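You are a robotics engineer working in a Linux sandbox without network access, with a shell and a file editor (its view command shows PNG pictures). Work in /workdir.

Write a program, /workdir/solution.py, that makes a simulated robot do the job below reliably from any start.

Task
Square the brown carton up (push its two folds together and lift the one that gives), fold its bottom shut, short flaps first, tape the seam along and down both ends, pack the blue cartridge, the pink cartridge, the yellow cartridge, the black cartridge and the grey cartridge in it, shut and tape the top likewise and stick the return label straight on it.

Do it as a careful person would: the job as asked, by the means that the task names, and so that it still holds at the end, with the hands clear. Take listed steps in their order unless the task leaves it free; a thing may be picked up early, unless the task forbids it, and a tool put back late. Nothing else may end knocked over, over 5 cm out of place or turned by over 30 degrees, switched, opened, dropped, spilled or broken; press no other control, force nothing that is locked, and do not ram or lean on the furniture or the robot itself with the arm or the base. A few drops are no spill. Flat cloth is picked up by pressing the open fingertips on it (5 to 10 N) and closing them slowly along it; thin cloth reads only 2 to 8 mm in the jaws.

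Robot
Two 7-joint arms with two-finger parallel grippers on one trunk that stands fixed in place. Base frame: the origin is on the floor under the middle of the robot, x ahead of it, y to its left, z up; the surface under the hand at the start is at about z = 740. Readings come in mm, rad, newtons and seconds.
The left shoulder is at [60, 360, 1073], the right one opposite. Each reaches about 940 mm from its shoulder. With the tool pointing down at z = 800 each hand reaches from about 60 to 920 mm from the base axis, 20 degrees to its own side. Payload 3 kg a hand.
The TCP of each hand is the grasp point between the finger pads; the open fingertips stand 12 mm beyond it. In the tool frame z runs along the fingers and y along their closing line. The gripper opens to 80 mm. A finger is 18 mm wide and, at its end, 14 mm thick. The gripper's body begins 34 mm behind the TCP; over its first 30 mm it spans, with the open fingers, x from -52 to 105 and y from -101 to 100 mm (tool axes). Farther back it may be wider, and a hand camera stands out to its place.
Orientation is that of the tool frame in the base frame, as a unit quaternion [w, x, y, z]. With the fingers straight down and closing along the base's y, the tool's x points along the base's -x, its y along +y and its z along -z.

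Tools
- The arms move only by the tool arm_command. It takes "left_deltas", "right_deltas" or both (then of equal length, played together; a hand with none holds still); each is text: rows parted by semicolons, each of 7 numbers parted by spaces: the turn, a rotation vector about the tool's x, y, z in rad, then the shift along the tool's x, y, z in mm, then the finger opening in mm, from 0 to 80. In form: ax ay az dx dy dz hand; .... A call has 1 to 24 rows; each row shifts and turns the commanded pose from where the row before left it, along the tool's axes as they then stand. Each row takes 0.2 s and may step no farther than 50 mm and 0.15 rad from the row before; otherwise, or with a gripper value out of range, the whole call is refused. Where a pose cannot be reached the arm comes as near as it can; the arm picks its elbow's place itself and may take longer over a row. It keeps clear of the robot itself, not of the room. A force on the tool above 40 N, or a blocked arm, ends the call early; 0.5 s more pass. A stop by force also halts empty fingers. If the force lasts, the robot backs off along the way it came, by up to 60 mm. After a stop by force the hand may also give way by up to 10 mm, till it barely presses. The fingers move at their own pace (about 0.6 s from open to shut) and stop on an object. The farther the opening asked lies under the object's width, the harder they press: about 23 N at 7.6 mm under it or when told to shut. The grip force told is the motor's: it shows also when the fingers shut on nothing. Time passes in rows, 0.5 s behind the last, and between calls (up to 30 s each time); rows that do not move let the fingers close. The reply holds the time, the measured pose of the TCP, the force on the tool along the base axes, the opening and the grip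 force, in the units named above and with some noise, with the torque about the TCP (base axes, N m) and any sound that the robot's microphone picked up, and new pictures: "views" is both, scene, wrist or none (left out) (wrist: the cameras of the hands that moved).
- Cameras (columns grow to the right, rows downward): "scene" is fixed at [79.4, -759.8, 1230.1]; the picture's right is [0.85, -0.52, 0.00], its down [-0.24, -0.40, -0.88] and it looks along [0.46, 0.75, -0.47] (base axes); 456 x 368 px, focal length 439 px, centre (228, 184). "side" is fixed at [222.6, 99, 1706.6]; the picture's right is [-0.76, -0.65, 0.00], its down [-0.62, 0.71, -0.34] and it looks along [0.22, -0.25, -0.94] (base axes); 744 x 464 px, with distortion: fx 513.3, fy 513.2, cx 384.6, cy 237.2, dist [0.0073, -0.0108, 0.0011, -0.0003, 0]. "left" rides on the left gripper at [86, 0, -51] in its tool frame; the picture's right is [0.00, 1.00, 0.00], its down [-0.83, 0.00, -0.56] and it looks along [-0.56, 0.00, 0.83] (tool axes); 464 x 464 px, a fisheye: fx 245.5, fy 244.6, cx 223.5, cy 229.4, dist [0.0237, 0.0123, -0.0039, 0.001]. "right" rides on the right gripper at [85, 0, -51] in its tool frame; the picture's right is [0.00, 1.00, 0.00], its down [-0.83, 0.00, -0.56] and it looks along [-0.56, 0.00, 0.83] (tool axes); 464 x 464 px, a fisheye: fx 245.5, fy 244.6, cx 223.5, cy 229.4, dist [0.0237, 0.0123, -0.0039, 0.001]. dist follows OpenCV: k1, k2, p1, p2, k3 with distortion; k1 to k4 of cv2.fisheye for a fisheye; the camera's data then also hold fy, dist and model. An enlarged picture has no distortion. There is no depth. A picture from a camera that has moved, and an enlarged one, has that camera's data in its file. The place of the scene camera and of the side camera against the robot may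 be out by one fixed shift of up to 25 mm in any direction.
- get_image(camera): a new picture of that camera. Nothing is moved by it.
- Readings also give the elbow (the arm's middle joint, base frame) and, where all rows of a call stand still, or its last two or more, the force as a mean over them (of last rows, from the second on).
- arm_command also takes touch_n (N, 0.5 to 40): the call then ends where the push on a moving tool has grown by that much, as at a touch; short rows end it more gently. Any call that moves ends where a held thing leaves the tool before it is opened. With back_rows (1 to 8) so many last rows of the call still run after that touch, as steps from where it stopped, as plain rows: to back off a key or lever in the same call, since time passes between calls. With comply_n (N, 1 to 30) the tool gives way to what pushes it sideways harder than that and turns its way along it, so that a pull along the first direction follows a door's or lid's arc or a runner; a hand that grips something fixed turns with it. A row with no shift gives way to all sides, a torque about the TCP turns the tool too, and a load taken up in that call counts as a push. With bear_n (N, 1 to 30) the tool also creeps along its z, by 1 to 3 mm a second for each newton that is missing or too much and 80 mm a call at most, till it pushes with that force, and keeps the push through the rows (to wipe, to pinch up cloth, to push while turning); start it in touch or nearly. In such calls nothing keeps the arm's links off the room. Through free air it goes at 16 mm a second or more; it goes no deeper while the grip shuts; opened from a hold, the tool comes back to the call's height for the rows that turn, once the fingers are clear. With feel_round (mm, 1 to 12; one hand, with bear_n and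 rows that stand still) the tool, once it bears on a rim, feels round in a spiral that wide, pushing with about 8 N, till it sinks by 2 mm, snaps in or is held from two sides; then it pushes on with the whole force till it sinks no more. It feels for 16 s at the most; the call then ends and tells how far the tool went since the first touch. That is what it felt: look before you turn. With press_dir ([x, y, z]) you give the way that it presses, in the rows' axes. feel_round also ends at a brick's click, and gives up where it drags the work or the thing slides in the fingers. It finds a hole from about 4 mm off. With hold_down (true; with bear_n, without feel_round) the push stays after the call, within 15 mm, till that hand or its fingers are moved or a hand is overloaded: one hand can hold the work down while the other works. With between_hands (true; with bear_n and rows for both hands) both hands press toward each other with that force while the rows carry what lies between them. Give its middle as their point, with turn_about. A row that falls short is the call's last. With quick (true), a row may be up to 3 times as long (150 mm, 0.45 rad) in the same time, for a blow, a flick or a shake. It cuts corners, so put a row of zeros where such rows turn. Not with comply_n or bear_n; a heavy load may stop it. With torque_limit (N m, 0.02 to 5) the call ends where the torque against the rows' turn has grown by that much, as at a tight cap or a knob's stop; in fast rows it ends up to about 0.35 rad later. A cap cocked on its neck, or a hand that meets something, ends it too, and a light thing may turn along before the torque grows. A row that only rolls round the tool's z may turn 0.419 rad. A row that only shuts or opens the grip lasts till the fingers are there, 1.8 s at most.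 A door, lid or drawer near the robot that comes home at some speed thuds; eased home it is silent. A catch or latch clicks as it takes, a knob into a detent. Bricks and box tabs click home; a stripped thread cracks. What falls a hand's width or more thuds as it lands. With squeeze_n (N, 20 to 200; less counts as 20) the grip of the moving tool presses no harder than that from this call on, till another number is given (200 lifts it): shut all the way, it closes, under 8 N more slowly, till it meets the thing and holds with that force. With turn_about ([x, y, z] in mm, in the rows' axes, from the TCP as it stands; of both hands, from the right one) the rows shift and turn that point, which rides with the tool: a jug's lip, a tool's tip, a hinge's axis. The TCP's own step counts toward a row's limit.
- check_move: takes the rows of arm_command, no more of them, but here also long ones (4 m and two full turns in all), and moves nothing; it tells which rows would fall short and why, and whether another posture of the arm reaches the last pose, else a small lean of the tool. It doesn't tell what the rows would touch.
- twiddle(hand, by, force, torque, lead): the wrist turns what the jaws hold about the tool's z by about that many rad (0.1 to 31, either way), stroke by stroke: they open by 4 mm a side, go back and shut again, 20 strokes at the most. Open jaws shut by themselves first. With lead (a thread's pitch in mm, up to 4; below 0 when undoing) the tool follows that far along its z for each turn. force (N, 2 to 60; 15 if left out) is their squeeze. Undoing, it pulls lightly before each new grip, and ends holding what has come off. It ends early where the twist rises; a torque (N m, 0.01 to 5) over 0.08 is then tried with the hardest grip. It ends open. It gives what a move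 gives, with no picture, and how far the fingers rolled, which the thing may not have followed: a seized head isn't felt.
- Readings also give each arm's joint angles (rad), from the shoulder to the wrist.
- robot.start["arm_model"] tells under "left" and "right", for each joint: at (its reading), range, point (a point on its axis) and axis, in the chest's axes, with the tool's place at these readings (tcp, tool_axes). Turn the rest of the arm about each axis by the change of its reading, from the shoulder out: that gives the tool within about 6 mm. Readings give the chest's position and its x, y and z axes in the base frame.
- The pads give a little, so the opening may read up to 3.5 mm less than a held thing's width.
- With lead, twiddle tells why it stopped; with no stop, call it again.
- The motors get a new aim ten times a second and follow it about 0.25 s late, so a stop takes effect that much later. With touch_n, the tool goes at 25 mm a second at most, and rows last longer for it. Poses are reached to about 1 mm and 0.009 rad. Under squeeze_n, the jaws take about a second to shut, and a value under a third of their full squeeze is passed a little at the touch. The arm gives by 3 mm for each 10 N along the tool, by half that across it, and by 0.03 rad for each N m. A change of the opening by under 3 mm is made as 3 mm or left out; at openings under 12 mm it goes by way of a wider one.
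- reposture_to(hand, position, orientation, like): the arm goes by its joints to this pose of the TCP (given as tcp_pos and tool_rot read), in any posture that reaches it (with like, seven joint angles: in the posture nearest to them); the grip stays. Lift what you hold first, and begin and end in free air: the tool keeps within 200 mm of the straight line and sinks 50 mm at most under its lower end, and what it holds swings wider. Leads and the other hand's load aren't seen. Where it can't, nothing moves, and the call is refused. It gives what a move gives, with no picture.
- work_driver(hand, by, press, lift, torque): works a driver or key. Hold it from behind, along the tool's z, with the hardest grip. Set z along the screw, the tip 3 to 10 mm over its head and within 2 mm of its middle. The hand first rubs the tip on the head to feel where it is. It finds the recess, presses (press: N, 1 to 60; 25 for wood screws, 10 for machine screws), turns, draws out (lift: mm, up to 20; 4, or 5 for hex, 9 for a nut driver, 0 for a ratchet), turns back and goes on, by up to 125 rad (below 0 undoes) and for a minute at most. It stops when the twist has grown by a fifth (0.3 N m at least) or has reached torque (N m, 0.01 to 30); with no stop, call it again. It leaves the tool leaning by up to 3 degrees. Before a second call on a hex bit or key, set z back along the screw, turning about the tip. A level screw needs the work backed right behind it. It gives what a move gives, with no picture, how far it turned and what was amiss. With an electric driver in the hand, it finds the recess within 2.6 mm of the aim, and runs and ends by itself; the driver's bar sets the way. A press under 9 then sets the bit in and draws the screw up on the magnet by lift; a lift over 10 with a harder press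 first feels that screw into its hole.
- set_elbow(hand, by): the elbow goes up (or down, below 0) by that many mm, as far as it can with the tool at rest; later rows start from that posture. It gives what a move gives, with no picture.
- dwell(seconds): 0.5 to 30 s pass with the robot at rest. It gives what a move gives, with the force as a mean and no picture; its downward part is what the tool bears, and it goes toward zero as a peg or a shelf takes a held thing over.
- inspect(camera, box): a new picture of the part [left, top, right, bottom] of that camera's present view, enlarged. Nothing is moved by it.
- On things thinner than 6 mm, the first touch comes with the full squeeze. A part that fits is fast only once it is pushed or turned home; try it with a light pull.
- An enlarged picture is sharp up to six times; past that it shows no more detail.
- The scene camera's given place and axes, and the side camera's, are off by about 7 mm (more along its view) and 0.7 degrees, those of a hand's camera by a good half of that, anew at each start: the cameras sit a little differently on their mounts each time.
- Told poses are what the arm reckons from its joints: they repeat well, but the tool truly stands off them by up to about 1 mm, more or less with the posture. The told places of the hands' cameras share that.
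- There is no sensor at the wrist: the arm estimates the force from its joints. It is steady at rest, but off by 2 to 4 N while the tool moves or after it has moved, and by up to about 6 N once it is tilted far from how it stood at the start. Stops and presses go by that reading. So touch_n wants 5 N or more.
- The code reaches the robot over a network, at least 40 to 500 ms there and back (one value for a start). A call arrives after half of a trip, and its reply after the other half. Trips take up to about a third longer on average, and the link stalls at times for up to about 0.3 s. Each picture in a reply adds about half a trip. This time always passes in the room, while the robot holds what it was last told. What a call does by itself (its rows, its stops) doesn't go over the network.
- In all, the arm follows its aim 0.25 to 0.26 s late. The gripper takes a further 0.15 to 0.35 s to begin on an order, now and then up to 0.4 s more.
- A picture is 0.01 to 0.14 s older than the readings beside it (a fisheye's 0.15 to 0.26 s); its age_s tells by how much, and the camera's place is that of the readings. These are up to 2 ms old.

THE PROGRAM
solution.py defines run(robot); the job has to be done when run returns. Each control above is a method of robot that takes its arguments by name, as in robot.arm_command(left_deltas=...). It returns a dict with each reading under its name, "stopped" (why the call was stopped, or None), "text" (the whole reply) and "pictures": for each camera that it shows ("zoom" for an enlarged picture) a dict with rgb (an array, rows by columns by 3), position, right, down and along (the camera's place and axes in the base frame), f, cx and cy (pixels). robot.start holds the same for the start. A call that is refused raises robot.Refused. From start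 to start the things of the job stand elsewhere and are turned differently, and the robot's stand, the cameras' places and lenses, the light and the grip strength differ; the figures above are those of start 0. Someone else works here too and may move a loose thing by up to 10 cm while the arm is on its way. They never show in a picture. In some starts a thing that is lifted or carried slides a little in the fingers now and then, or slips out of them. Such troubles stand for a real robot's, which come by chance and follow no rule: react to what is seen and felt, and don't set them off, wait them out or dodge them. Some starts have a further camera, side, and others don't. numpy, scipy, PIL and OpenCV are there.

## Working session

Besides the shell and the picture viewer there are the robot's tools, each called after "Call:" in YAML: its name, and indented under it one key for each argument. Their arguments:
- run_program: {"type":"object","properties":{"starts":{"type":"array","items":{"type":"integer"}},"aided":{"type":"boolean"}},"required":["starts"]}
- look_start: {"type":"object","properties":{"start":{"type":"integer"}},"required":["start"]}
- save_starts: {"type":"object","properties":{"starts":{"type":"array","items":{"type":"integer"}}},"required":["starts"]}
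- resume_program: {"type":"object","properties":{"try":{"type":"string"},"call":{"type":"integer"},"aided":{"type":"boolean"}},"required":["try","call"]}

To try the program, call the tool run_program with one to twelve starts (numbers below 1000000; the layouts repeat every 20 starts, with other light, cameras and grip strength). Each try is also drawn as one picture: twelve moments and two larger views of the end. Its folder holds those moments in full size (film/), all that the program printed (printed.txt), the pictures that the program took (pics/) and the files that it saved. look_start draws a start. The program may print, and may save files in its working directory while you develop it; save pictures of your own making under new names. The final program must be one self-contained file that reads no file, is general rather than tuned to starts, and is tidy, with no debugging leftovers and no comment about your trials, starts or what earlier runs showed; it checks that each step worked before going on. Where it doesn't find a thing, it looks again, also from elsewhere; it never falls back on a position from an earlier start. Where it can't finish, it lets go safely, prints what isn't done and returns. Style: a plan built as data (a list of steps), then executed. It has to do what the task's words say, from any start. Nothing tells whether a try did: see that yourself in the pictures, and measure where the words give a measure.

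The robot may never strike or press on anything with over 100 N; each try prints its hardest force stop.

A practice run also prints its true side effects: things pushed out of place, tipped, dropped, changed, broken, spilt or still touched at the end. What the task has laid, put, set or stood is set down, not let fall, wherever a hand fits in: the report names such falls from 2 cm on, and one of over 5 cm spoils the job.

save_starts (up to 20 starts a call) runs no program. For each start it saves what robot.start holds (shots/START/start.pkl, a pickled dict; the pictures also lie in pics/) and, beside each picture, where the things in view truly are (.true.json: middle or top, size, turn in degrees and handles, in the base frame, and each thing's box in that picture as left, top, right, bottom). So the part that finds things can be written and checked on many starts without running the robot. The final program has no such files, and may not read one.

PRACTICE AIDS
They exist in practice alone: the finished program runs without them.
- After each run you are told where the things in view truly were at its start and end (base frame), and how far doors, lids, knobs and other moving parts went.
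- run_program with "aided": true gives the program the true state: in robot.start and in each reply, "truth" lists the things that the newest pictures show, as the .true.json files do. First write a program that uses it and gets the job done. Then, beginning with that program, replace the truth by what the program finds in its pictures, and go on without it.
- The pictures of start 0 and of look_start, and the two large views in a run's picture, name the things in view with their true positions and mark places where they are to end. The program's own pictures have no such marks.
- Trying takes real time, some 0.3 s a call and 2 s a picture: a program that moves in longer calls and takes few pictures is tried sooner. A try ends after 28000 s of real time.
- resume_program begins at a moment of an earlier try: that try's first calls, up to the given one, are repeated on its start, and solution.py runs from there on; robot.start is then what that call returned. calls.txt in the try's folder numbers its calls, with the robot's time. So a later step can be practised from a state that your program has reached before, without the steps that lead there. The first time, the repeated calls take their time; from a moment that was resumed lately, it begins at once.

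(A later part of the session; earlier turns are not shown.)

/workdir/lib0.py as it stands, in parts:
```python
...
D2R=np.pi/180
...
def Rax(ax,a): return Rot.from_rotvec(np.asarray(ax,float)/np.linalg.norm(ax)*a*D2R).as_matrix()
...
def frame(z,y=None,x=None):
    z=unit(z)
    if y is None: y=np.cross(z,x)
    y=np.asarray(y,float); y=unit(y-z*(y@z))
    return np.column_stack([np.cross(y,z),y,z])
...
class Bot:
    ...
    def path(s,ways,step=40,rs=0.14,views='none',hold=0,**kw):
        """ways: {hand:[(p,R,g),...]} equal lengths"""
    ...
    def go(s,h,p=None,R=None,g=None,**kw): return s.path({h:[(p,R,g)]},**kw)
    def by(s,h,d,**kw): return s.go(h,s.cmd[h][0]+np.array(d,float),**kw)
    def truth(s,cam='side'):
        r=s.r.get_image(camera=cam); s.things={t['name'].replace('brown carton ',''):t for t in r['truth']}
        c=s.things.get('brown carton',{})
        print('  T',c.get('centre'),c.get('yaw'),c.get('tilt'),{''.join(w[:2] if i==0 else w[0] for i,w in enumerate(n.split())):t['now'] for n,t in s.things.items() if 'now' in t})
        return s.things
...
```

View /workdir/v/m.png

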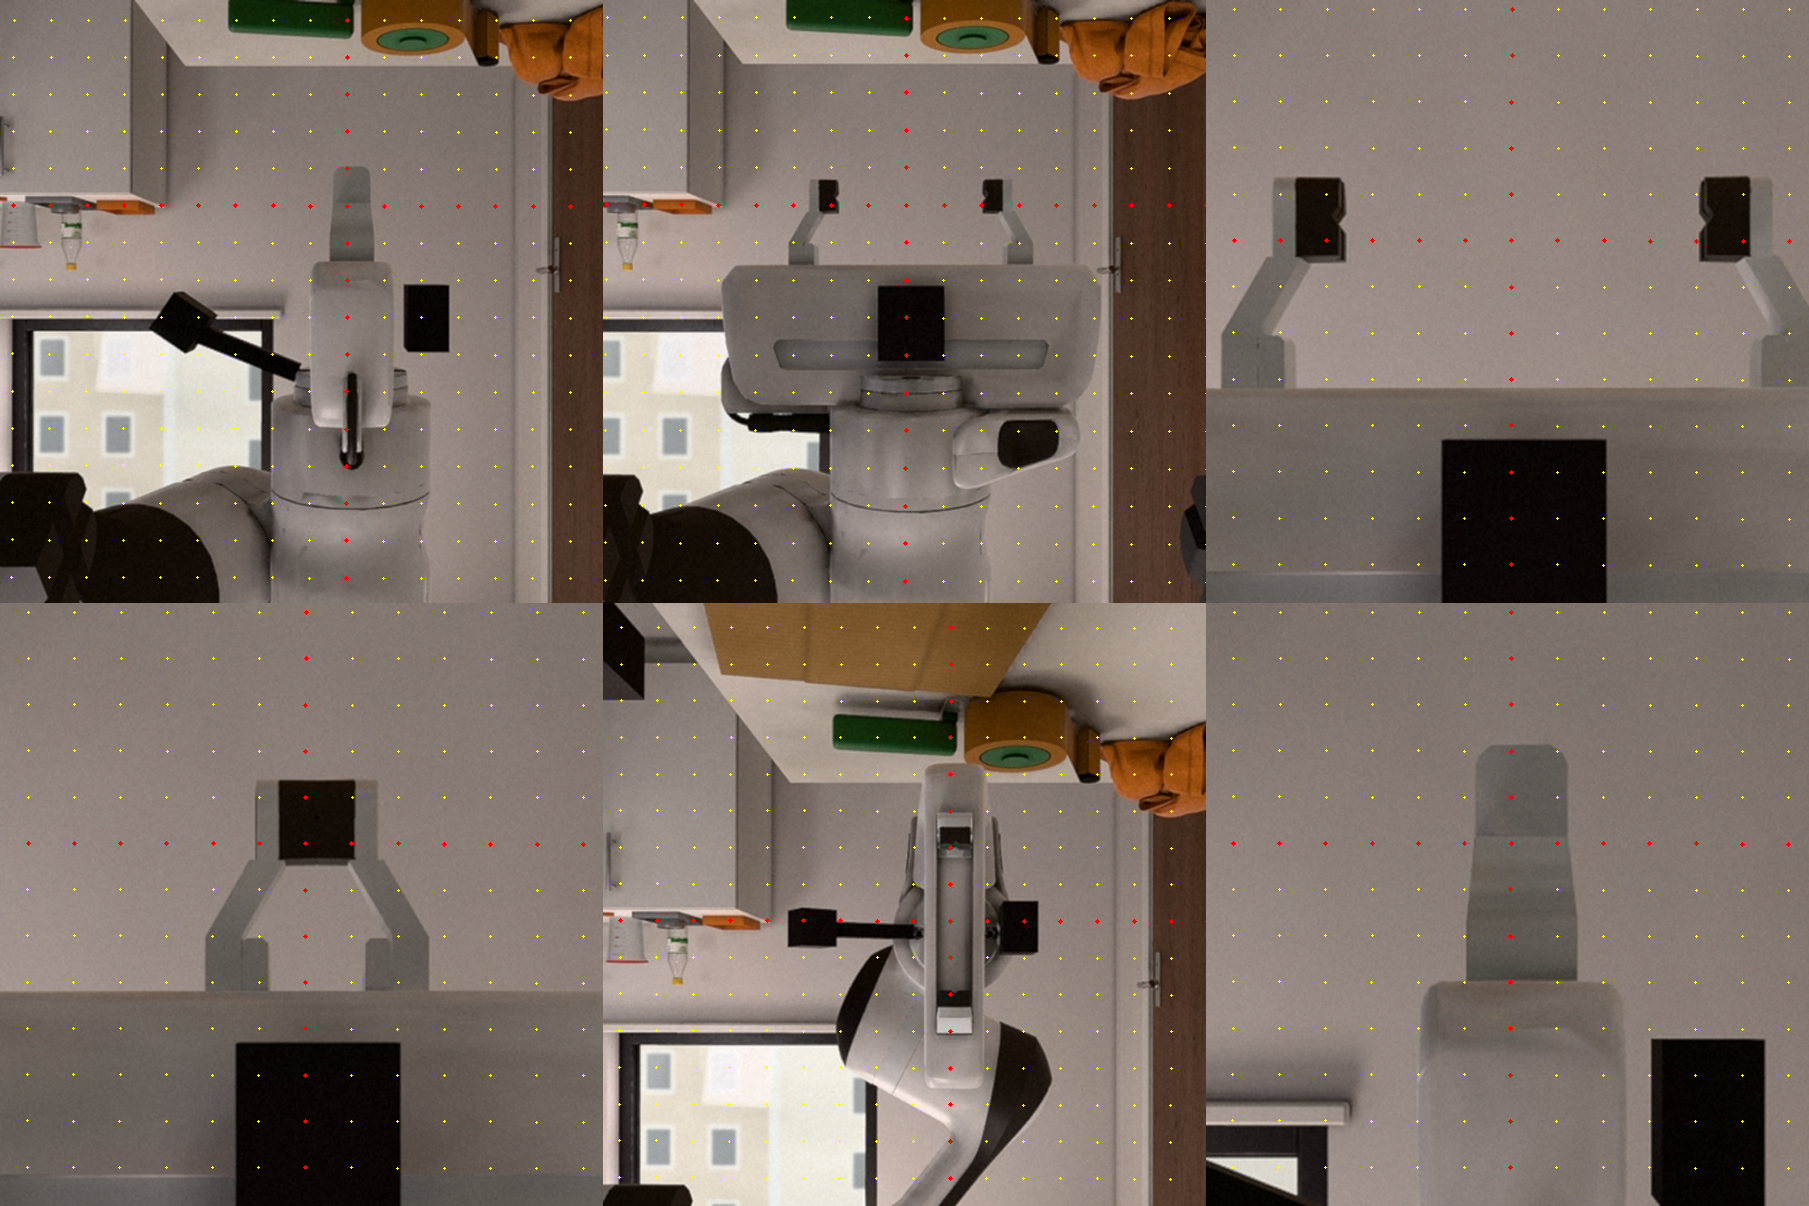

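```bash
cd /workdir
cat > exp2.py <<'E'
def run(robot):
    b=Bot(robot)
    O=np.array([444,-182,740.]); a=-102*D2R; u=np.array([np.cos(a),np.sin(a),0]); w=np.cross(Z,u)
    RL=frame(-Z,x=-u); RR=frame(-Z,x=u)
    P=lambda uu,z,ww=0:O+u*uu+w*ww+Z*z
    def tip(p,R,x=0,y=0,z=12): return p-R@np.array([x,y,z])
    b.verbose=False
    b.path({'left':[(P(-128,120),RL,50)],'right':[(P(280,120),RR,50)]})
    b.path({'left':[(P(-128,14),)],'right':[(P(280,14),)]},step=20)
    b.path({'left':[(P(-107,14),)],'right':[(P(258,14),)]},step=3,hold=2)
    b.go('right',P(258,26),step=2,hold=2)
    b.verbose=True
    for th,pre,tau in [(12,12,0),(20,6,0),(30,3,0),(40,2,0),(50,2,10),(60,2,20),(70,2,28),(78,2,28)]:
        sh=150*(1-np.cos(th*D2R))+min(50,max(0,th-30)*2.5)*(th<65)+ (th>=65)*20
        R=Rax(w,tau)@RL
        b.path({'left':[(tip(P(-110+sh+pre/2,2+9*np.sin(tau*D2R)+ (tau>0)*0),R,-9*1,0,12)-Z*(9*np.sin(tau*D2R))*0+Z*(9*np.sin(tau*D2R)),R)],'right':[(P(110+9+sh+150*np.cos(th*D2R)-pre/2,7+150*np.sin(th*D2R)),)]},step=4,hold=3) if False else None
        b.path({'left':[(tip(P(-110+sh+pre/2,2+18*np.sin(tau*D2R)),R,-9,0,12),R)],'right':[(P(110+9+sh+150*np.cos(th*D2R)-pre/2,7+150*np.sin(th*D2R)),)]},step=4,hold=3)
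        if th>45: b.truth('scene')
    b.verbose=False
    b.by('left',-u*85,step=5,hold=3); b.truth('scene')
    b.by('left',Z*200)
    b.by('right',Z*100);  b.truth('side')
E
cat lib0.py exp2.py > solution.py; python3 - <<'E'
from scipy.spatial.transform import Rotation as R
import numpy as np
u=np.array([0,-1.,0]);w=np.array([1.,0,0]); print(R.from_rotvec(w*0.5).apply([0,0,-1]),'want tool z toward +u')
E
```

```text
[ 0.          0.47942554 -0.87758256] want tool z toward +u
```

```bash
cd /workdir && ls && cat lib0.py && cat exp2.py
```

```text
exp1.py
exp2.py
exp3.py
exp4.py
g.py
kin.py
lib0.py
mont.py
pics
runs
shots
solution.py
start0
tri.py
v
import numpy as np, cv2, json
from scipy.spatial.transform import Rotation as Rot
np.set_printoptions(precision=1,suppress=True,linewidth=200)
D2R=np.pi/180
Z=np.array([0,0,1.])
def quat_R(q): return Rot.from_quat([q[1],q[2],q[3],q[0]]).as_matrix()
def Rax(ax,a): return Rot.from_rotvec(np.asarray(ax,float)/np.linalg.norm(ax)*a*D2R).as_matrix()
DOWN=np.diag([-1.,1,-1])
def unit(v): v=np.asarray(v,float); return v/np.linalg.norm(v)
def frame(z,y=None,x=None):
    z=unit(z)
    if y is None: y=np.cross(z,x)
    y=np.asarray(y,float); y=unit(y-z*(y@z))
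    return np.column_stack([np.cross(y,z),y,z])
HANDS=('left','right')
class Bot:
    def __init__(s,robot):
        s.r=robot; s.last=robot.start; s.cmd={}; s.grip={}; s.verbose=True
        for h in HANDS:
            s.cmd[h]=s.pose(h); s.grip[h]=80. if s.last[h+'_grip_width']>79 else 0.
    def pose(s,h): return np.array(s.last[h+'_tcp_pos'],float),quat_R(s.last[h+'_tool_rot'])
    def F(s,h): return np.array(s.last[h+'_wrist_force'])
    def T(s,h): return np.array(s.last[h+'_ft_torque'])
    def path(s,ways,step=40,rs=0.14,views='none',hold=0,**kw):
        """ways: {hand:[(p,R,g),...]} equal lengths"""
        cur={h:(*s.cmd[h],s.grip[h]) for h in ways}; rows={h:[] for h in ways}; poses={h:[] for h in ways}
        for k in range(len(next(iter(ways.values())))):
            nxt={}; n=1
            for h in ways:
                w=list(ways[h][k])+[None]*3
                nxt[h]=tuple(cur[h][i] if w[i] is None else np.array(w[i],float) for i in range(3))
                rv=Rot.from_matrix(cur[h][1].T@nxt[h][1]).as_rotvec()
                n=int(max(n,np.ceil(np.linalg.norm(nxt[h][0]-cur[h][0])/step),np.ceil(np.linalg.norm(rv)/rs)))
            for h in ways:
                p0,Rc,_=cur[h]; p,R,g=nxt[h]; rv=Rot.from_matrix(Rc.T@R).as_rotvec()
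                for i in range(n):
                    rows[h].append(' '.join('%.5f'%v for v in [*rv/n,*(Rc.T@(p-p0)/n),g])); Rc=Rc@Rot.from_rotvec(rv/n).as_matrix()
            cur=nxt
        for h in ways: rows[h]+=['0 0 0 0 0 0 %.1f'%cur[h][2]]*hold
        n=len(rows[h])
        for i in range(0,n,24):
            s.last=s.r.arm_command(**{h+'_deltas':';'.join(rows[h][i:i+24]) for h in ways},views=views if i+24>=n else 'none',**kw)
            if s.last['stopped']: break
        for h in ways:
            s.grip[h]=float(cur[h][2]); p,R=s.pose(h)
            e=p-cur[h][0]; er=Rot.from_matrix(R@cur[h][1].T).as_rotvec()/D2R
            off=np.linalg.norm(e)>12 or np.linalg.norm(er)>6
            s.cmd[h]=(p,R) if s.last['stopped'] or off or 'bear_n' in kw else cur[h][:2]
            if s.verbose or off or s.last['stopped']: print(h[0],p,'e',e,*(['er',er] if np.abs(er).max()>0.8 else []),'F',s.F(h),*(['T',np.round(s.T(h),2).tolist()] if s.verbose==2 else []),'g',s.last[h+'_grip_width'],s.last['stopped'] or '')
        return s.last
    def go(s,h,p=None,R=None,g=None,**kw): return s.path({h:[(p,R,g)]},**kw)
    def by(s,h,d,**kw): return s.go(h,s.cmd[h][0]+np.array(d,float),**kw)
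    def truth(s,cam='side'):
        r=s.r.get_image(camera=cam); s.things={t['name'].replace('brown carton ',''):t for t in r['truth']}
        c=s.things.get('brown carton',{})
        print('  T',c.get('centre'),c.get('yaw'),c.get('tilt'),{''.join(w[:2] if i==0 else w[0] for i,w in enumerate(n.split())):t['now'] for n,t in s.things.items() if 'now' in t})
        return s.things
CAM_P=np.array([85.,0,-51]); CAM_R=np.column_stack([[0,1,0],[-0.8264,0,-0.563],[-0.563,0,0.8264]])
def cam_pose(c,target,right):
    a=np.array(target,float)-c; a/=np.linalg.norm(a); r=np.array(right,float); r-=a*(r@a); r/=np.linalg.norm(r)
    Rc=np.column_stack([r,np.cross(a,r),a]); R=Rc@CAM_R.T
    R=Rot.from_matrix(R).as_matrix()
    return np.array(c,float)-R@CAM_P,R
def zoom(robot,cam,z,cx=223.5,cy=229.4):
    h=232/z
    return robot.inspect(camera=cam,box=[int(cx-h),int(cy-h),int(cx+h),int(cy+h)])
def look_at(robot,cam,P,z):
    c=robot.get_image(camera=cam)['pictures'][cam]; H,W=c['rgb'].shape[:2]
    d=P-c['position']; x,y,zz=d@c['right'],d@c['down'],d@c['along']
    t=(np.arctan2(np.hypot(x,y),zz)/np.hypot(x,y) if cam in HANDS else 1/zz)*c['f']
    w,h=W/2/z,H/2/z; cx,cy=np.clip(c['cx']+x*t,w,W-w),np.clip(c['cy']+y*t,h,H-h)
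    return robot.inspect(camera=cam,box=[int(cx-w),int(cy-h),int(cx+w),int(cy+h)])
def run(robot):
    b=Bot(robot)
    O=np.array([444,-182,740.]); a=-102*D2R; u=np.array([np.cos(a),np.sin(a),0]); w=np.cross(Z,u)
    RL=frame(-Z,x=-u); RR=frame(-Z,x=u)
    P=lambda uu,z,ww=0:O+u*uu+w*ww+Z*z
    def tip(p,R,x=0,y=0,z=12): return p-R@np.array([x,y,z])
    b.verbose=False
    b.path({'left':[(P(-128,120),RL,50)],'right':[(P(280,120),RR,50)]})
    b.path({'left':[(P(-128,14),)],'right':[(P(280,14),)]},step=20)
    b.path({'left':[(P(-107,14),)],'right':[(P(258,14),)]},step=3,hold=2)
    b.go('right',P(258,26),step=2,hold=2)
    b.verbose=True
    for th,pre,tau in [(12,12,0),(20,6,0),(30,3,0),(40,2,0),(50,2,10),(60,2,20),(70,2,28),(78,2,28)]:
        sh=150*(1-np.cos(th*D2R))+min(50,max(0,th-30)*2.5)*(th<65)+ (th>=65)*20
        R=Rax(w,tau)@RL
        b.path({'left':[(tip(P(-110+sh+pre/2,2+9*np.sin(tau*D2R)+ (tau>0)*0),R,-9*1,0,12)-Z*(9*np.sin(tau*D2R))*0+Z*(9*np.sin(tau*D2R)),R)],'right':[(P(110+9+sh+150*np.cos(th*D2R)-pre/2,7+150*np.sin(th*D2R)),)]},step=4,hold=3) if False else None
        b.path({'left':[(tip(P(-110+sh+pre/2,2+18*np.sin(tau*D2R)),R,-9,0,12),R)],'right':[(P(110+9+sh+150*np.cos(th*D2R)-pre/2,7+150*np.sin(th*D2R)),)]},step=4,hold=3)
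        if th>45: b.truth('scene')
    b.verbose=False
    b.by('left',-u*85,step=5,hold=3); b.truth('scene')
    b.by('left',Z*200)
    b.by('right',Z*100);  b.truth('side')
```

```bash
cd /workdir && cat kin.py && cat tri.py && cat mont.py && ls runs && ls shots/0/pics && cat shots/0/pics/*side*.true.json
```

```text
import numpy as np,pickle
from scipy.spatial.transform import Rotation as Rot
from scipy.optimize import least_squares
M=pickle.load(open('/workdir/shots/0/start.pkl','rb'))['arm_model']
CH=np.array([0,0,1073.])
def rod(a,t):
    K=np.array([[0,-a[2],a[1]],[a[2],0,-a[0]],[-a[1],a[0],0]]); return np.eye(3)+np.sin(t)*K+(1-np.cos(t))*K@K
AR={h:dict(at=np.array(m['at']),pt=np.array(m['point'])+CH,ax=np.array(m['axis'])/np.linalg.norm(m['axis'],axis=1)[:,None],tcp=np.array(m['tcp'])+CH,R=np.array(m['tool_axes']).T,lo=np.array(m['range'])[:,0],hi=np.array(m['range'])[:,1]) for h,m in M.items()}
def fk(h,q):
    m=AR[h]; R=np.eye(3); t=np.zeros(3); pts=[];axs=[]
    for i in range(7):
        pts.append(R@m['pt'][i]+t); axs.append(R@m['ax'][i])
        Ri=rod(m['ax'][i],q[i]-m['at'][i]); t=t+R@(m['pt'][i]-Ri@m['pt'][i]); R=R@Ri
    return R@m['tcp']+t,R@m['R'],np.array(pts),np.array(axs)
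def ik(h,p,R,q0=None,it=60,center=0.0):
    m=AR[h]; q=(m['at'] if q0 is None else np.array(q0)).copy(); lo,hi=m['lo']+.02,m['hi']-.02
    for k in range(it):
        P,RR,pts,axs=fk(h,q)
        e=np.r_[(p-P)/300,Rot.from_matrix(R@RR.T).as_rotvec()]
        if np.linalg.norm(e)<1e-3 and (k>15 or not center): break
        J=np.vstack([np.cross(axs,P-pts).T/300,axs.T]); w=np.ones(7)
        for _ in range(4):
            Jw=J*w; Ji=Jw.T@np.linalg.inv(Jw@Jw.T+1e-4*np.eye(6)); x=(2*q-lo-hi)/(hi-lo)
            dq=Ji@e-center*(np.eye(7)-Ji@Jw)@(w*x**5)*(k<it-8)
            bad=((q+dq<lo)&(q<=lo+1e-6)|(q+dq>hi)&(q>=hi-1e-6))&(w>0)
            if not bad.any(): break
            w[bad]=0
        n=np.abs(dq).max(); q=np.clip(q+dq*min(1,.3/max(n,1e-9)),lo,hi)
    return q,np.linalg.norm(e)
def margin(h,q): m=AR[h]; return np.minimum(q-m['lo'],m['hi']-q).min()
def best(h,p,R,n=12,rng=np.random.default_rng(0)):
    out=[]
    for i in range(n):
        m=AR[h]; q,e=ik(h,np.array(p,float),R,None if i==0 else rng.uniform(m['lo'],m['hi'])*.7+.3*m['at'],center=.5)
        if e<3e-3: out.append(q)
    return out
import json,numpy as np,cv2
def load(p):
    c=json.load(open(p+'.json')); return {k:(np.array(v) if isinstance(v,list) else v) for k,v in c.items()}
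def ray(c,u,v):
    x=(u-c['cx'])/c['f']; y=(v-c['cy'])/c.get('fy',c['f'])
    if c.get('model')=='fisheye':
        x,y=cv2.fisheye.undistortPoints(np.array([[[x,y]]],float),np.eye(3),np.array(c['dist'],float))[0,0]
    d=x*c['right']+y*c['down']+c['along']; return d/np.linalg.norm(d)
def onz(c,u,v,z):
    d=ray(c,u,v); return c['position']+d*(z-c['position'][2])/d[2]
def tri(obs):
    A=np.zeros((3,3));b=np.zeros(3)
    for c,u,v in obs:
        d=ray(c,u,v);P=np.eye(3)-np.outer(d,d);A+=P;b+=P@c['position']
    p=np.linalg.solve(A,b)
    return p,[round(float(np.linalg.norm(np.cross(p-c['position'],ray(c,u,v)))),1) for c,u,v in obs]
def proj(c,P):
    d=np.atleast_2d(P)-c['position']; x=d@c['right'];y=d@c['down'];z=d@c['along']
    if c.get('model')=='fisheye':
        r=np.hypot(x,y);t=np.arctan2(r,z);k=c['dist'];td=t*(1+k[0]*t**2+k[1]*t**4+k[2]*t**6+k[3]*t**8);s=td/np.maximum(r,1e-9)
        return np.c_[c['cx']+c['f']*x*s,c['cy']+c['fy']*y*s]
    return np.c_[c['cx']+c['f']*x/z,c['cy']+c.get('fy',c['f'])*y/z]
import sys,cv2,numpy as np
def mont(files,out,cols=3,w=None,label=True):
    ims=[cv2.imread(f) for f in files]
    H=max(i.shape[0] for i in ims); W=max(i.shape[1] for i in ims)
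    if w: H=int(H*w/W); W0=W; W=w
    cells=[]
    for f,i in zip(files,ims):
        if w: 
            s=min(W/i.shape[1],H/i.shape[0]); i=cv2.resize(i,None,fx=s,fy=s,interpolation=cv2.INTER_AREA if s<1 else cv2.INTER_CUBIC)
        c=np.zeros((H,W,3),np.uint8); i=i[:H,:W]; c[:i.shape[0],:i.shape[1]]=i
        if label: cv2.putText(c,f.split('/')[-1][:-4],(3,14),0,0.45,(0,255,255),1)
        cells.append(c)
    while len(cells)%cols: cells.append(np.zeros((H,W,3),np.uint8))
    cv2.imwrite(out,np.vstack([np.hstack(cells[i:i+cols]) for i in range(0,len(cells),cols)]))
if __name__=='__main__':
    mont(sys.argv[4:],sys.argv[1],int(sys.argv[2]),int(sys.argv[3]) or None)
002_start0
003_start0
004_start0
005_start0
006_start0
007_start0
008_start0
009_start0
010_start0
011_start0
012_start0
013_start0
000_left.json
000_left.png
000_left.true.json
000_right.json
000_right.png
000_right.true.json
000_scene.json
000_scene.png
000_scene.true.json
000_side.json
000_side.png
000_side.true.json
{"time_s": 0.0, "things": [{"name": "brown carton", "centre": [444.0, -182.0, 742.0], "size": [220.0, 101.0, 4.0], "yaw": -102.0, "tilt": 0, "foot_top_z": [740.0, 743.0]}, {"name": "blue cartridge", "centre": [345.0, 84.0, 764.0], "size": [88.0, 24.0, 40.0], "yaw": -92.0, "tilt": 0, "foot_top_z": [744.0, 784.0], "box": [315, 340, 359, 385]}, {"name": "brown carton inside", "top": [400.0, -173.0, 818.0], "size": [208.0, 138.0], "yaw": -102.0}, {"name": "pink cartridge", "centre": [400.0, 80.0, 764.0], "size": [88.0, 24.0, 40.0], "yaw": -97.0, "tilt": 0, "foot_top_z": [744.0, 784.0], "box": [293, 319, 339, 362]}, {"name": "yellow cartridge", "centre": [456.0, 77.0, 764.0], "size": [88.0, 24.0, 40.0], "yaw": -93.0, "tilt": 0, "foot_top_z": [744.0, 784.0], "box": [273, 297, 318, 341]}, {"name":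 "black cartridge", "centre": [512.0, 73.0, 764.0], "size": [88.0, 24.0, 40.0], "yaw": -91.0, "tilt": 0, "foot_top_z": [744.0, 784.0], "box": [253, 276, 298, 321]}, {"name": "grey cartridge", "centre": [568.0, 69.0, 764.0], "size": [88.0, 24.0, 40.0], "yaw": -96.0, "tilt": 0, "foot_top_z": [744.0, 784.0], "box": [233, 257, 279, 299]}, {"name": "return label", "centre": [496.0, 255.0, 815.0], "size": [64.0, 100.0, 0.0], "yaw": -115.0, "tilt": 0, "foot_top_z": [814.0, 816.0], "box": [174, 342, 228, 413]}, {"name": "label feeder", "centre": [526.0, 241.0, 777.0], "size": [120.0, 118.0, 75.0], "yaw": -115.0, "tilt": 0, "foot_top_z": [740.0, 815.0], "box": [153, 314, 248, 404]}, {"name": "brown carton left top flap", "centre": [534.0, -165.0, 748.0], "handles": [[564.0, -171.0, 748.0]], "moves": "turns", "axis": [0.2, 0.98, -0.03], "pivot": [497.0, -157.0, 748.0], "now": 0.0, "shut_open": [90.0, 0.0], "box": [314, 172, 393, 241]}, {"name": "brown carton front top flap", "centre": [531.0, -200.0, 742.0], "handles": [[560.0, -206.0, 742.0]], "moves": "turns", "axis": [-0.2, -0.98, 0.0], "pivot": [494.0, -192.0, 742.0], "now": 0.0, "shut_open": [90.0, 0.0], "box": [314, 171, 394, 239]}, {"name": "brown carton left wall", "centre": [451.0, -148.0, 748.0], "moves": "turns", "axis": [-0.98, 0.2, 0.0], "pivot": [436.0, -221.0, 749.0], "now": 2.0, "shut_open": [90.0, 0.0], "box": [334, 199, 423, 278]}, {"name": "brown carton back top flap", "centre": [501.0, -347.0, 751.0], "handles": [[530.0, -353.0, 751.0]], "moves": "turns", "axis": [0.2, 0.98, 0.0], "pivot": [463.0, -339.0, 751.0], "now": 0.0, "shut_open": [90.0, 0.0], "box": [372, 116, 474, 195]}, {"name": "brown carton back wall", "centre": [414.0, -329.0, 751.0], "moves": "turns", "axis": [-0.98, 0.2, 0.0], "pivot": [392.0, -437.0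, 749.0], "now": 178.0, "shut_open": [90.0, 0.0], "box": [393, 139, 507, 235]}, {"name": "brown carton right top flap", "centre": [490.0, -381.0, 744.0], "handles": [[519.0, -387.0, 744.0]], "moves": "turns", "axis": [-0.2, -0.98, 0.03], "pivot": [453.0, -373.0, 744.0], "now": -0.0, "shut_open": [90.0, 0.0]}, {"name": "brown carton left bottom flap", "centre": [368.0, -131.0, 748.0], "handles": [[334.0, -148.0, 749.0]], "moves": "turns", "axis": [-0.2, -0.98, 0.03], "pivot": [405.0, -138.0, 748.0], "now": 0.0, "shut_open": [90.0, 0.0], "box": [364, 234, 446, 307]}]}
```

View /workdir/start0/pics/000_side.png

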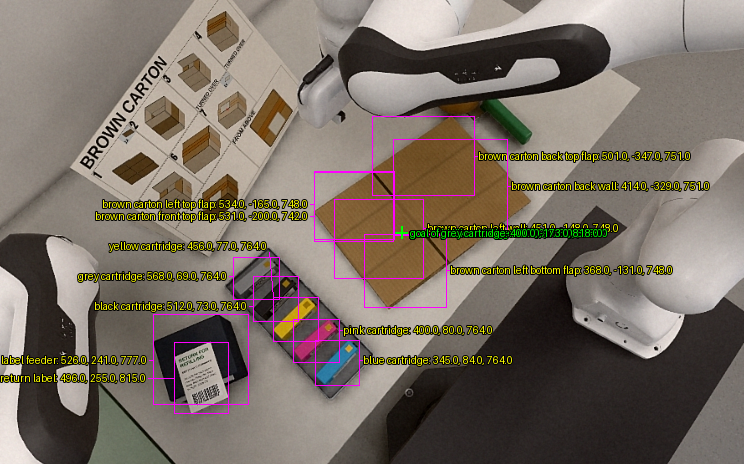

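View /workdir/start0/pics/000_scene.png

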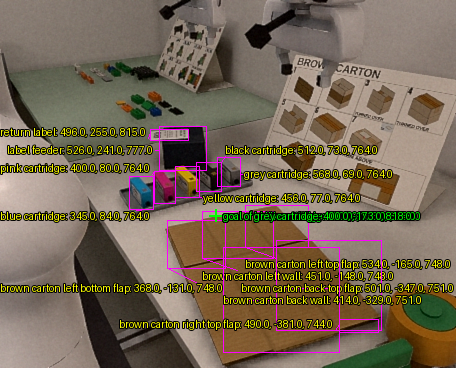

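```bash
cd /workdir && ls v | head -100; ls runs/013_start0 runs/012_start0; cat exp1.py | head -40
```

```text
m.png
m2.png
scenes_a.png
sides_a.png
runs/012_start0:
calls.txt
film
film.png
pics
printed.txt
solution.py

runs/013_start0:
calls.txt
film
film.png
pics
printed.txt
solution.py
def run(robot):
    b=Bot(robot)
    def shot(h,c,t,r,z):
        b.go(h,*cam_pose(np.array(c,float),t,r)); zoom(robot,h,z)
    b.go('right',[480,-560,1000])
    robot.inspect(camera='scene',box=[265,55,365,135])
    robot.inspect(camera='scene',box=[356,70,456,150])
    robot.inspect(camera='scene',box=[330,140,430,220])
    shot('right',[510,-520,1150],[510,-520,740],[0,1,0],2.3)
    shot('right',[620,-560,1000],[620,-560,740],[0,1,0],4)
    shot('right',[600,-420,960],[620,-560,760],[1,0,0],4)
    shot('right',[500,-370,960],[500,-520,760],[1,0,0],2.5)
    b.go('right',[480,-560,1050],DOWN)
    shot('right',[600,-700,960],[620,-560,760],[-1,0,0],4)
    shot('right',[500,-700,960],[500,-520,760],[-1,0,0],2.5)
    b.go('right',[480,-560,1050],DOWN)
    shot('right',[720,-590,1000],[620,-560,760],[0,1,0],4)
    shot('left',[496,255,1050],[496,255,815],[0,1,0],3)
    shot('left',[350,310,930],[496,255,810],[0.4,0.9,0],3)
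    shot('left',[440,120,970],[496,255,810],[-0.9,0.4,0],3)
```

```bash
cd /workdir && python3 - <<'E'
s=open('exp2.py').read()
s=s.replace("R=Rax(w,tau)@RL","R=Rax(w,-tau)@RL")
s='\n'.join(l for l in s.split('\n') if 'if False else None' not in l)
open('exp2.py','w').write(s)
E
cat lib0.py exp2.py > solution.py; python3 -c "
exec(open('/workdir/lib0.py').read())
a=-102*D2R; u=np.array([np.cos(a),np.sin(a),0]); w=np.cross(Z,u)
RL=frame(-Z,x=-u); print(u,w,(Rax(w,-28)@RL)[:,2]@u)"
```

```text
[-0.2 -1.   0. ] [ 1.  -0.2  0. ] 0.46947156278589086
```

Call:
run_program:
  starts: [0]
  aided: true

```text
start 0: the program ran to its end; ended at 43 s after 21 calls; force stops 1, the hardest at 40 N; side effects: none; picture: runs/014_start0/film.png
truly, at the start (base frame, mm): brown carton middle [444.0, -182.0, 742.0], turned -102.0 degrees; blue cartridge middle [345.0, 84.0, 764.0], turned -92.0 degrees; brown carton inside top [400.0, -173.0, 818.0], turned -102.0 degrees; pink cartridge middle [400.0, 80.0, 764.0], turned -97.0 degrees; yellow cartridge middle [456.0, 77.0, 764.0], turned -93.0 degrees; black cartridge middle [512.0, 73.0, 764.0], turned -91.0 degrees; grey cartridge middle [568.0, 69.0, 764.0], turned -96.0 degrees; return label middle [496.0, 255.0, 815.0], turned -115.0 degrees; label feeder middle [526.0, 241.0, 777.0], turned -115.0 degrees; brown carton left top flap middle [534.0, -165.0, 748.0], turned to 0.0 degrees (shut 90.0, open 0.0); brown carton front top flap middle [531.0, -200.0, 742.0], turned to 0.0 degrees (shut 90.0, open 0.0); brown carton left wall middle [451.0, -148.0, 748.0], turned to 2.0 degrees (shut 90.0, open 0.0); brown carton back top flap middle [501.0, -347.0, 751.0], turned to 0.0 degrees (shut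 90.0, open 0.0); brown carton back wall middle [414.0, -329.0, 751.0], turned to 178.0 degrees (shut 90.0, open 0.0); brown carton right top flap middle [490.0, -381.0, 744.0], turned to -0.0 degrees (shut 90.0, open 0.0); brown carton left bottom flap middle [368.0, -131.0, 748.0], turned to 0.0 degrees (shut 90.0, open 0.0)
truly, at the end (base frame, mm): brown carton middle [426.0, -260.0, 742.0], turned -102.0 degrees; blue cartridge middle [345.0, 84.0, 764.0], turned -92.0 degrees; brown carton inside top [382.0, -251.0, 819.0], turned -102.0 degrees; pink cartridge middle [400.0, 80.0, 764.0], turned -97.0 degrees; yellow cartridge middle [456.0, 77.0, 764.0], turned -93.0 degrees; black cartridge middle [512.0, 73.0, 764.0], turned -91.0 degrees; grey cartridge middle [568.0, 69.0, 764.0], turned -96.0 degrees; return label middle [496.0, 255.0, 815.0], turned -115.0 degrees; brown carton back wall middle [400.0, -385.0, 823.0], turned to 148.8 degrees (shut 90.0, open 0.0); brown carton left wall middle [435.0, -214.0, 784.0], turned to 31.2 degrees (shut 90.0, open 0.0); brown carton back top flap middle [487.0, -403.0, 823.0], turned to 0.0 degrees (shut 90.0, open 0.0); brown carton back bottom flap middle [313.0, -367.0, 823.0], turned to 0.0 degrees (shut 90.0, open 0.0); brown carton right wall middle [390.0, -431.0, 781.0], turned to 31.2 degrees (shut 90.0, open 0.0); brown carton left top flap middle [519.0, -231.0, 784.0], turned to 0.0 degrees (shut 90.0, open 0.0); brown carton left bottom flap middle [352.0, -197.0, 784.0], turned to 0.0 degrees (shut 90.0, open 0.0); brown carton right top flap middle [473.0, -448.0, 781.0], turned to 0.2 degrees (shut 90.0, open 0.0)
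truly, parts that move: brown carton left top flap turns from 90 (shut) to 0 (open) degrees: 0 at the start, 0 to 0 on the way, 0 at the end; brown carton front top flap turns from 90 (shut) to 0 (open) degrees: 0 at the start, 0 to 0.1 on the way, 0.1 at the end; brown carton left wall turns from 90 (shut) to 0 (open) degrees: 2 at the start, 2 to 80.7 on the way, 31.2 at the end; brown carton back top flap turns from 90 (shut) to 0 (open) degrees: 0 at the start, 0 to 0 on the way, 0 at the end; brown carton back wall turns from 90 (shut) to 0 (open) degrees: 178 at the start, 99.3 to 178 on the way, 148.8 at the end; brown carton right top flap turns from 90 (shut) to 0 (open) degrees: -0 at the start, -0 to 0.2 on the way, 0.2 at the end; brown carton left bottom flap turns from 90 (shut) to 0 (open) degrees: 0 at the start, 0 to 0 on the way, 0 at the end; brown carton right wall turns from 90 (shut) to 0 (open) degrees: 2 at the start, 2 to 80.7 on the way, 31.2 at the end
l [471.4 -65.  753.8] e [ 5.2 12.3 -0.2] er [ 1.1 -0.1  0.1] F [ 5.  29.1  7. ] g 49.9 
l [468.7 -71.5 753.4] e [ 1.9  3.2 -0.6] F [ 7.9 36.5  5.4] g 49.9 
r [ 387.1 -447.2  778.8] e [-2.2 -7.9  0.6] F [ -6.4 -32.7   3.6] g 50.1 
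l [466.8 -76.8 753.4] e [ 0.6  0.6 -0.6] F [ 7.4 30.6  4.1] g 49.9 
r [ 387.4 -448.5  799.4] e [-1.3 -6.3  1.1] F [ -5.  -26.3   5.9] g 50.1 
l [464.8 -87.3 753.4] e [ 0.5 -0.6 -0.6] F [ 5.7 28.2  3.3] g 49.9 
r [ 388.4 -448.5  824.4] e [ 0.  -4.8  2.4] F [ -5.2 -21.8   9.4] g 50.1 
l [ 456.3 -125.8  752.9] e [ 0.3 -0.4 -1.1] F [ 6.5 27.  -0.6] g 49.9 
r [ 384.  -471.9  847.9] e [ 0.9 -3.3  4.5] F [ -5.3 -20.   14.4] g 50.1 
l [ 453.  -137.8  753. ] e [ 5.6 28.2 -2.4] er [ 6.7 -1.5  0.6] F [ 0.4  2.2 -1. ] g 50.1 stopped in row 5 (right hand): the force on the tool passed its limit at 40 N (the readings are from after the stop); the commanded pose is now the measured one
r [ 382.6 -478.5  853.3] e [ 4.7 14.6 -8.6] F [ 0.  -2.7  0.3] g 50.1 stopped in row 5 (right hand): the force on the tool passed its limit at 40 N (the readings are from after the stop); the commanded pose is now the measured one
  T [429.0, -256.0, 745.0] -102.0 2 {'lew': 43.5, 'riw': 43.5, 'letf': 0.0, 'lebf': 0.0, 'ribf': -0.0, 'ritf': -0.0, 'baw': 136.5, 'frtf': 0.1}
l [ 443.3 -186.4  756.9] e [ 0.  -1.   0.5] F [ 1.6  3.1 -1.4] g 49.9 
r [ 378.2 -493.   876.8] e [ 0.3  0.1 -0.1] F [ 0.6 -0.8  1.3] g 49.9 
  T [418.0, -307.0, 746.0] -102.0 1 {'lew': 64.1, 'riw': 64.1, 'letf': 0.0, 'lebf': 0.0, 'ribf': -0.0, 'ritf': -0.0, 'baw': 115.9, 'babf': 0.0}
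l [ 444.6 -179.6  756.8] e [-0.2 -1.4 -0. ] F [-0.5  1.8 -1.5] g 49.9 
r [ 384.3 -464.2  887.9] e [ 0.2 -0.5 -0.1] F [-0.8 -2.6 -0.3] g 49.9 
  T [419.0, -301.0, 747.0] -101.0 2 {'lew': 74.2, 'riw': 74.2, 'letf': 0.0, 'lebf': 0.0, 'ribf': -0.0, 'ritf': -0.0, 'baw': 105.8, 'babf': 0.0}
l [ 440.5 -199.4  757.2] e [-0.1 -1.5  0.4] F [0.5 4.  0.2] g 49.9 
r [ 384.5 -464.7  893.8] e [ 0.4 -1.   0.1] F [ 0.6 -2.2  0.6] g 49.9 
  T [414.0, -323.0, 743.0] -102.0 1 {'lew': 80.7, 'riw': 80.7, 'letf': 0.0, 'lebf': 0.0, 'ribf': -0.0, 'ritf': -0.0, 'baw': 99.3, 'babf': 0.0}
  T [426.0, -260.0, 742.0] -102.0 0 {'lew': 31.2, 'baw': 148.8, 'riw': 31.2, 'letf': 0.0, 'lebf': 0.0, 'batf': 0.0, 'babf': 0.0, 'ritf': 0.2}
  T [426.0, -260.0, 742.0] -102.0 0 {'baw': 148.8, 'lew': 31.2, 'batf': 0.0, 'babf': 0.0, 'riw': 31.2, 'letf': 0.0, 'lebf': 0.0, 'ritf': 0.2}
```

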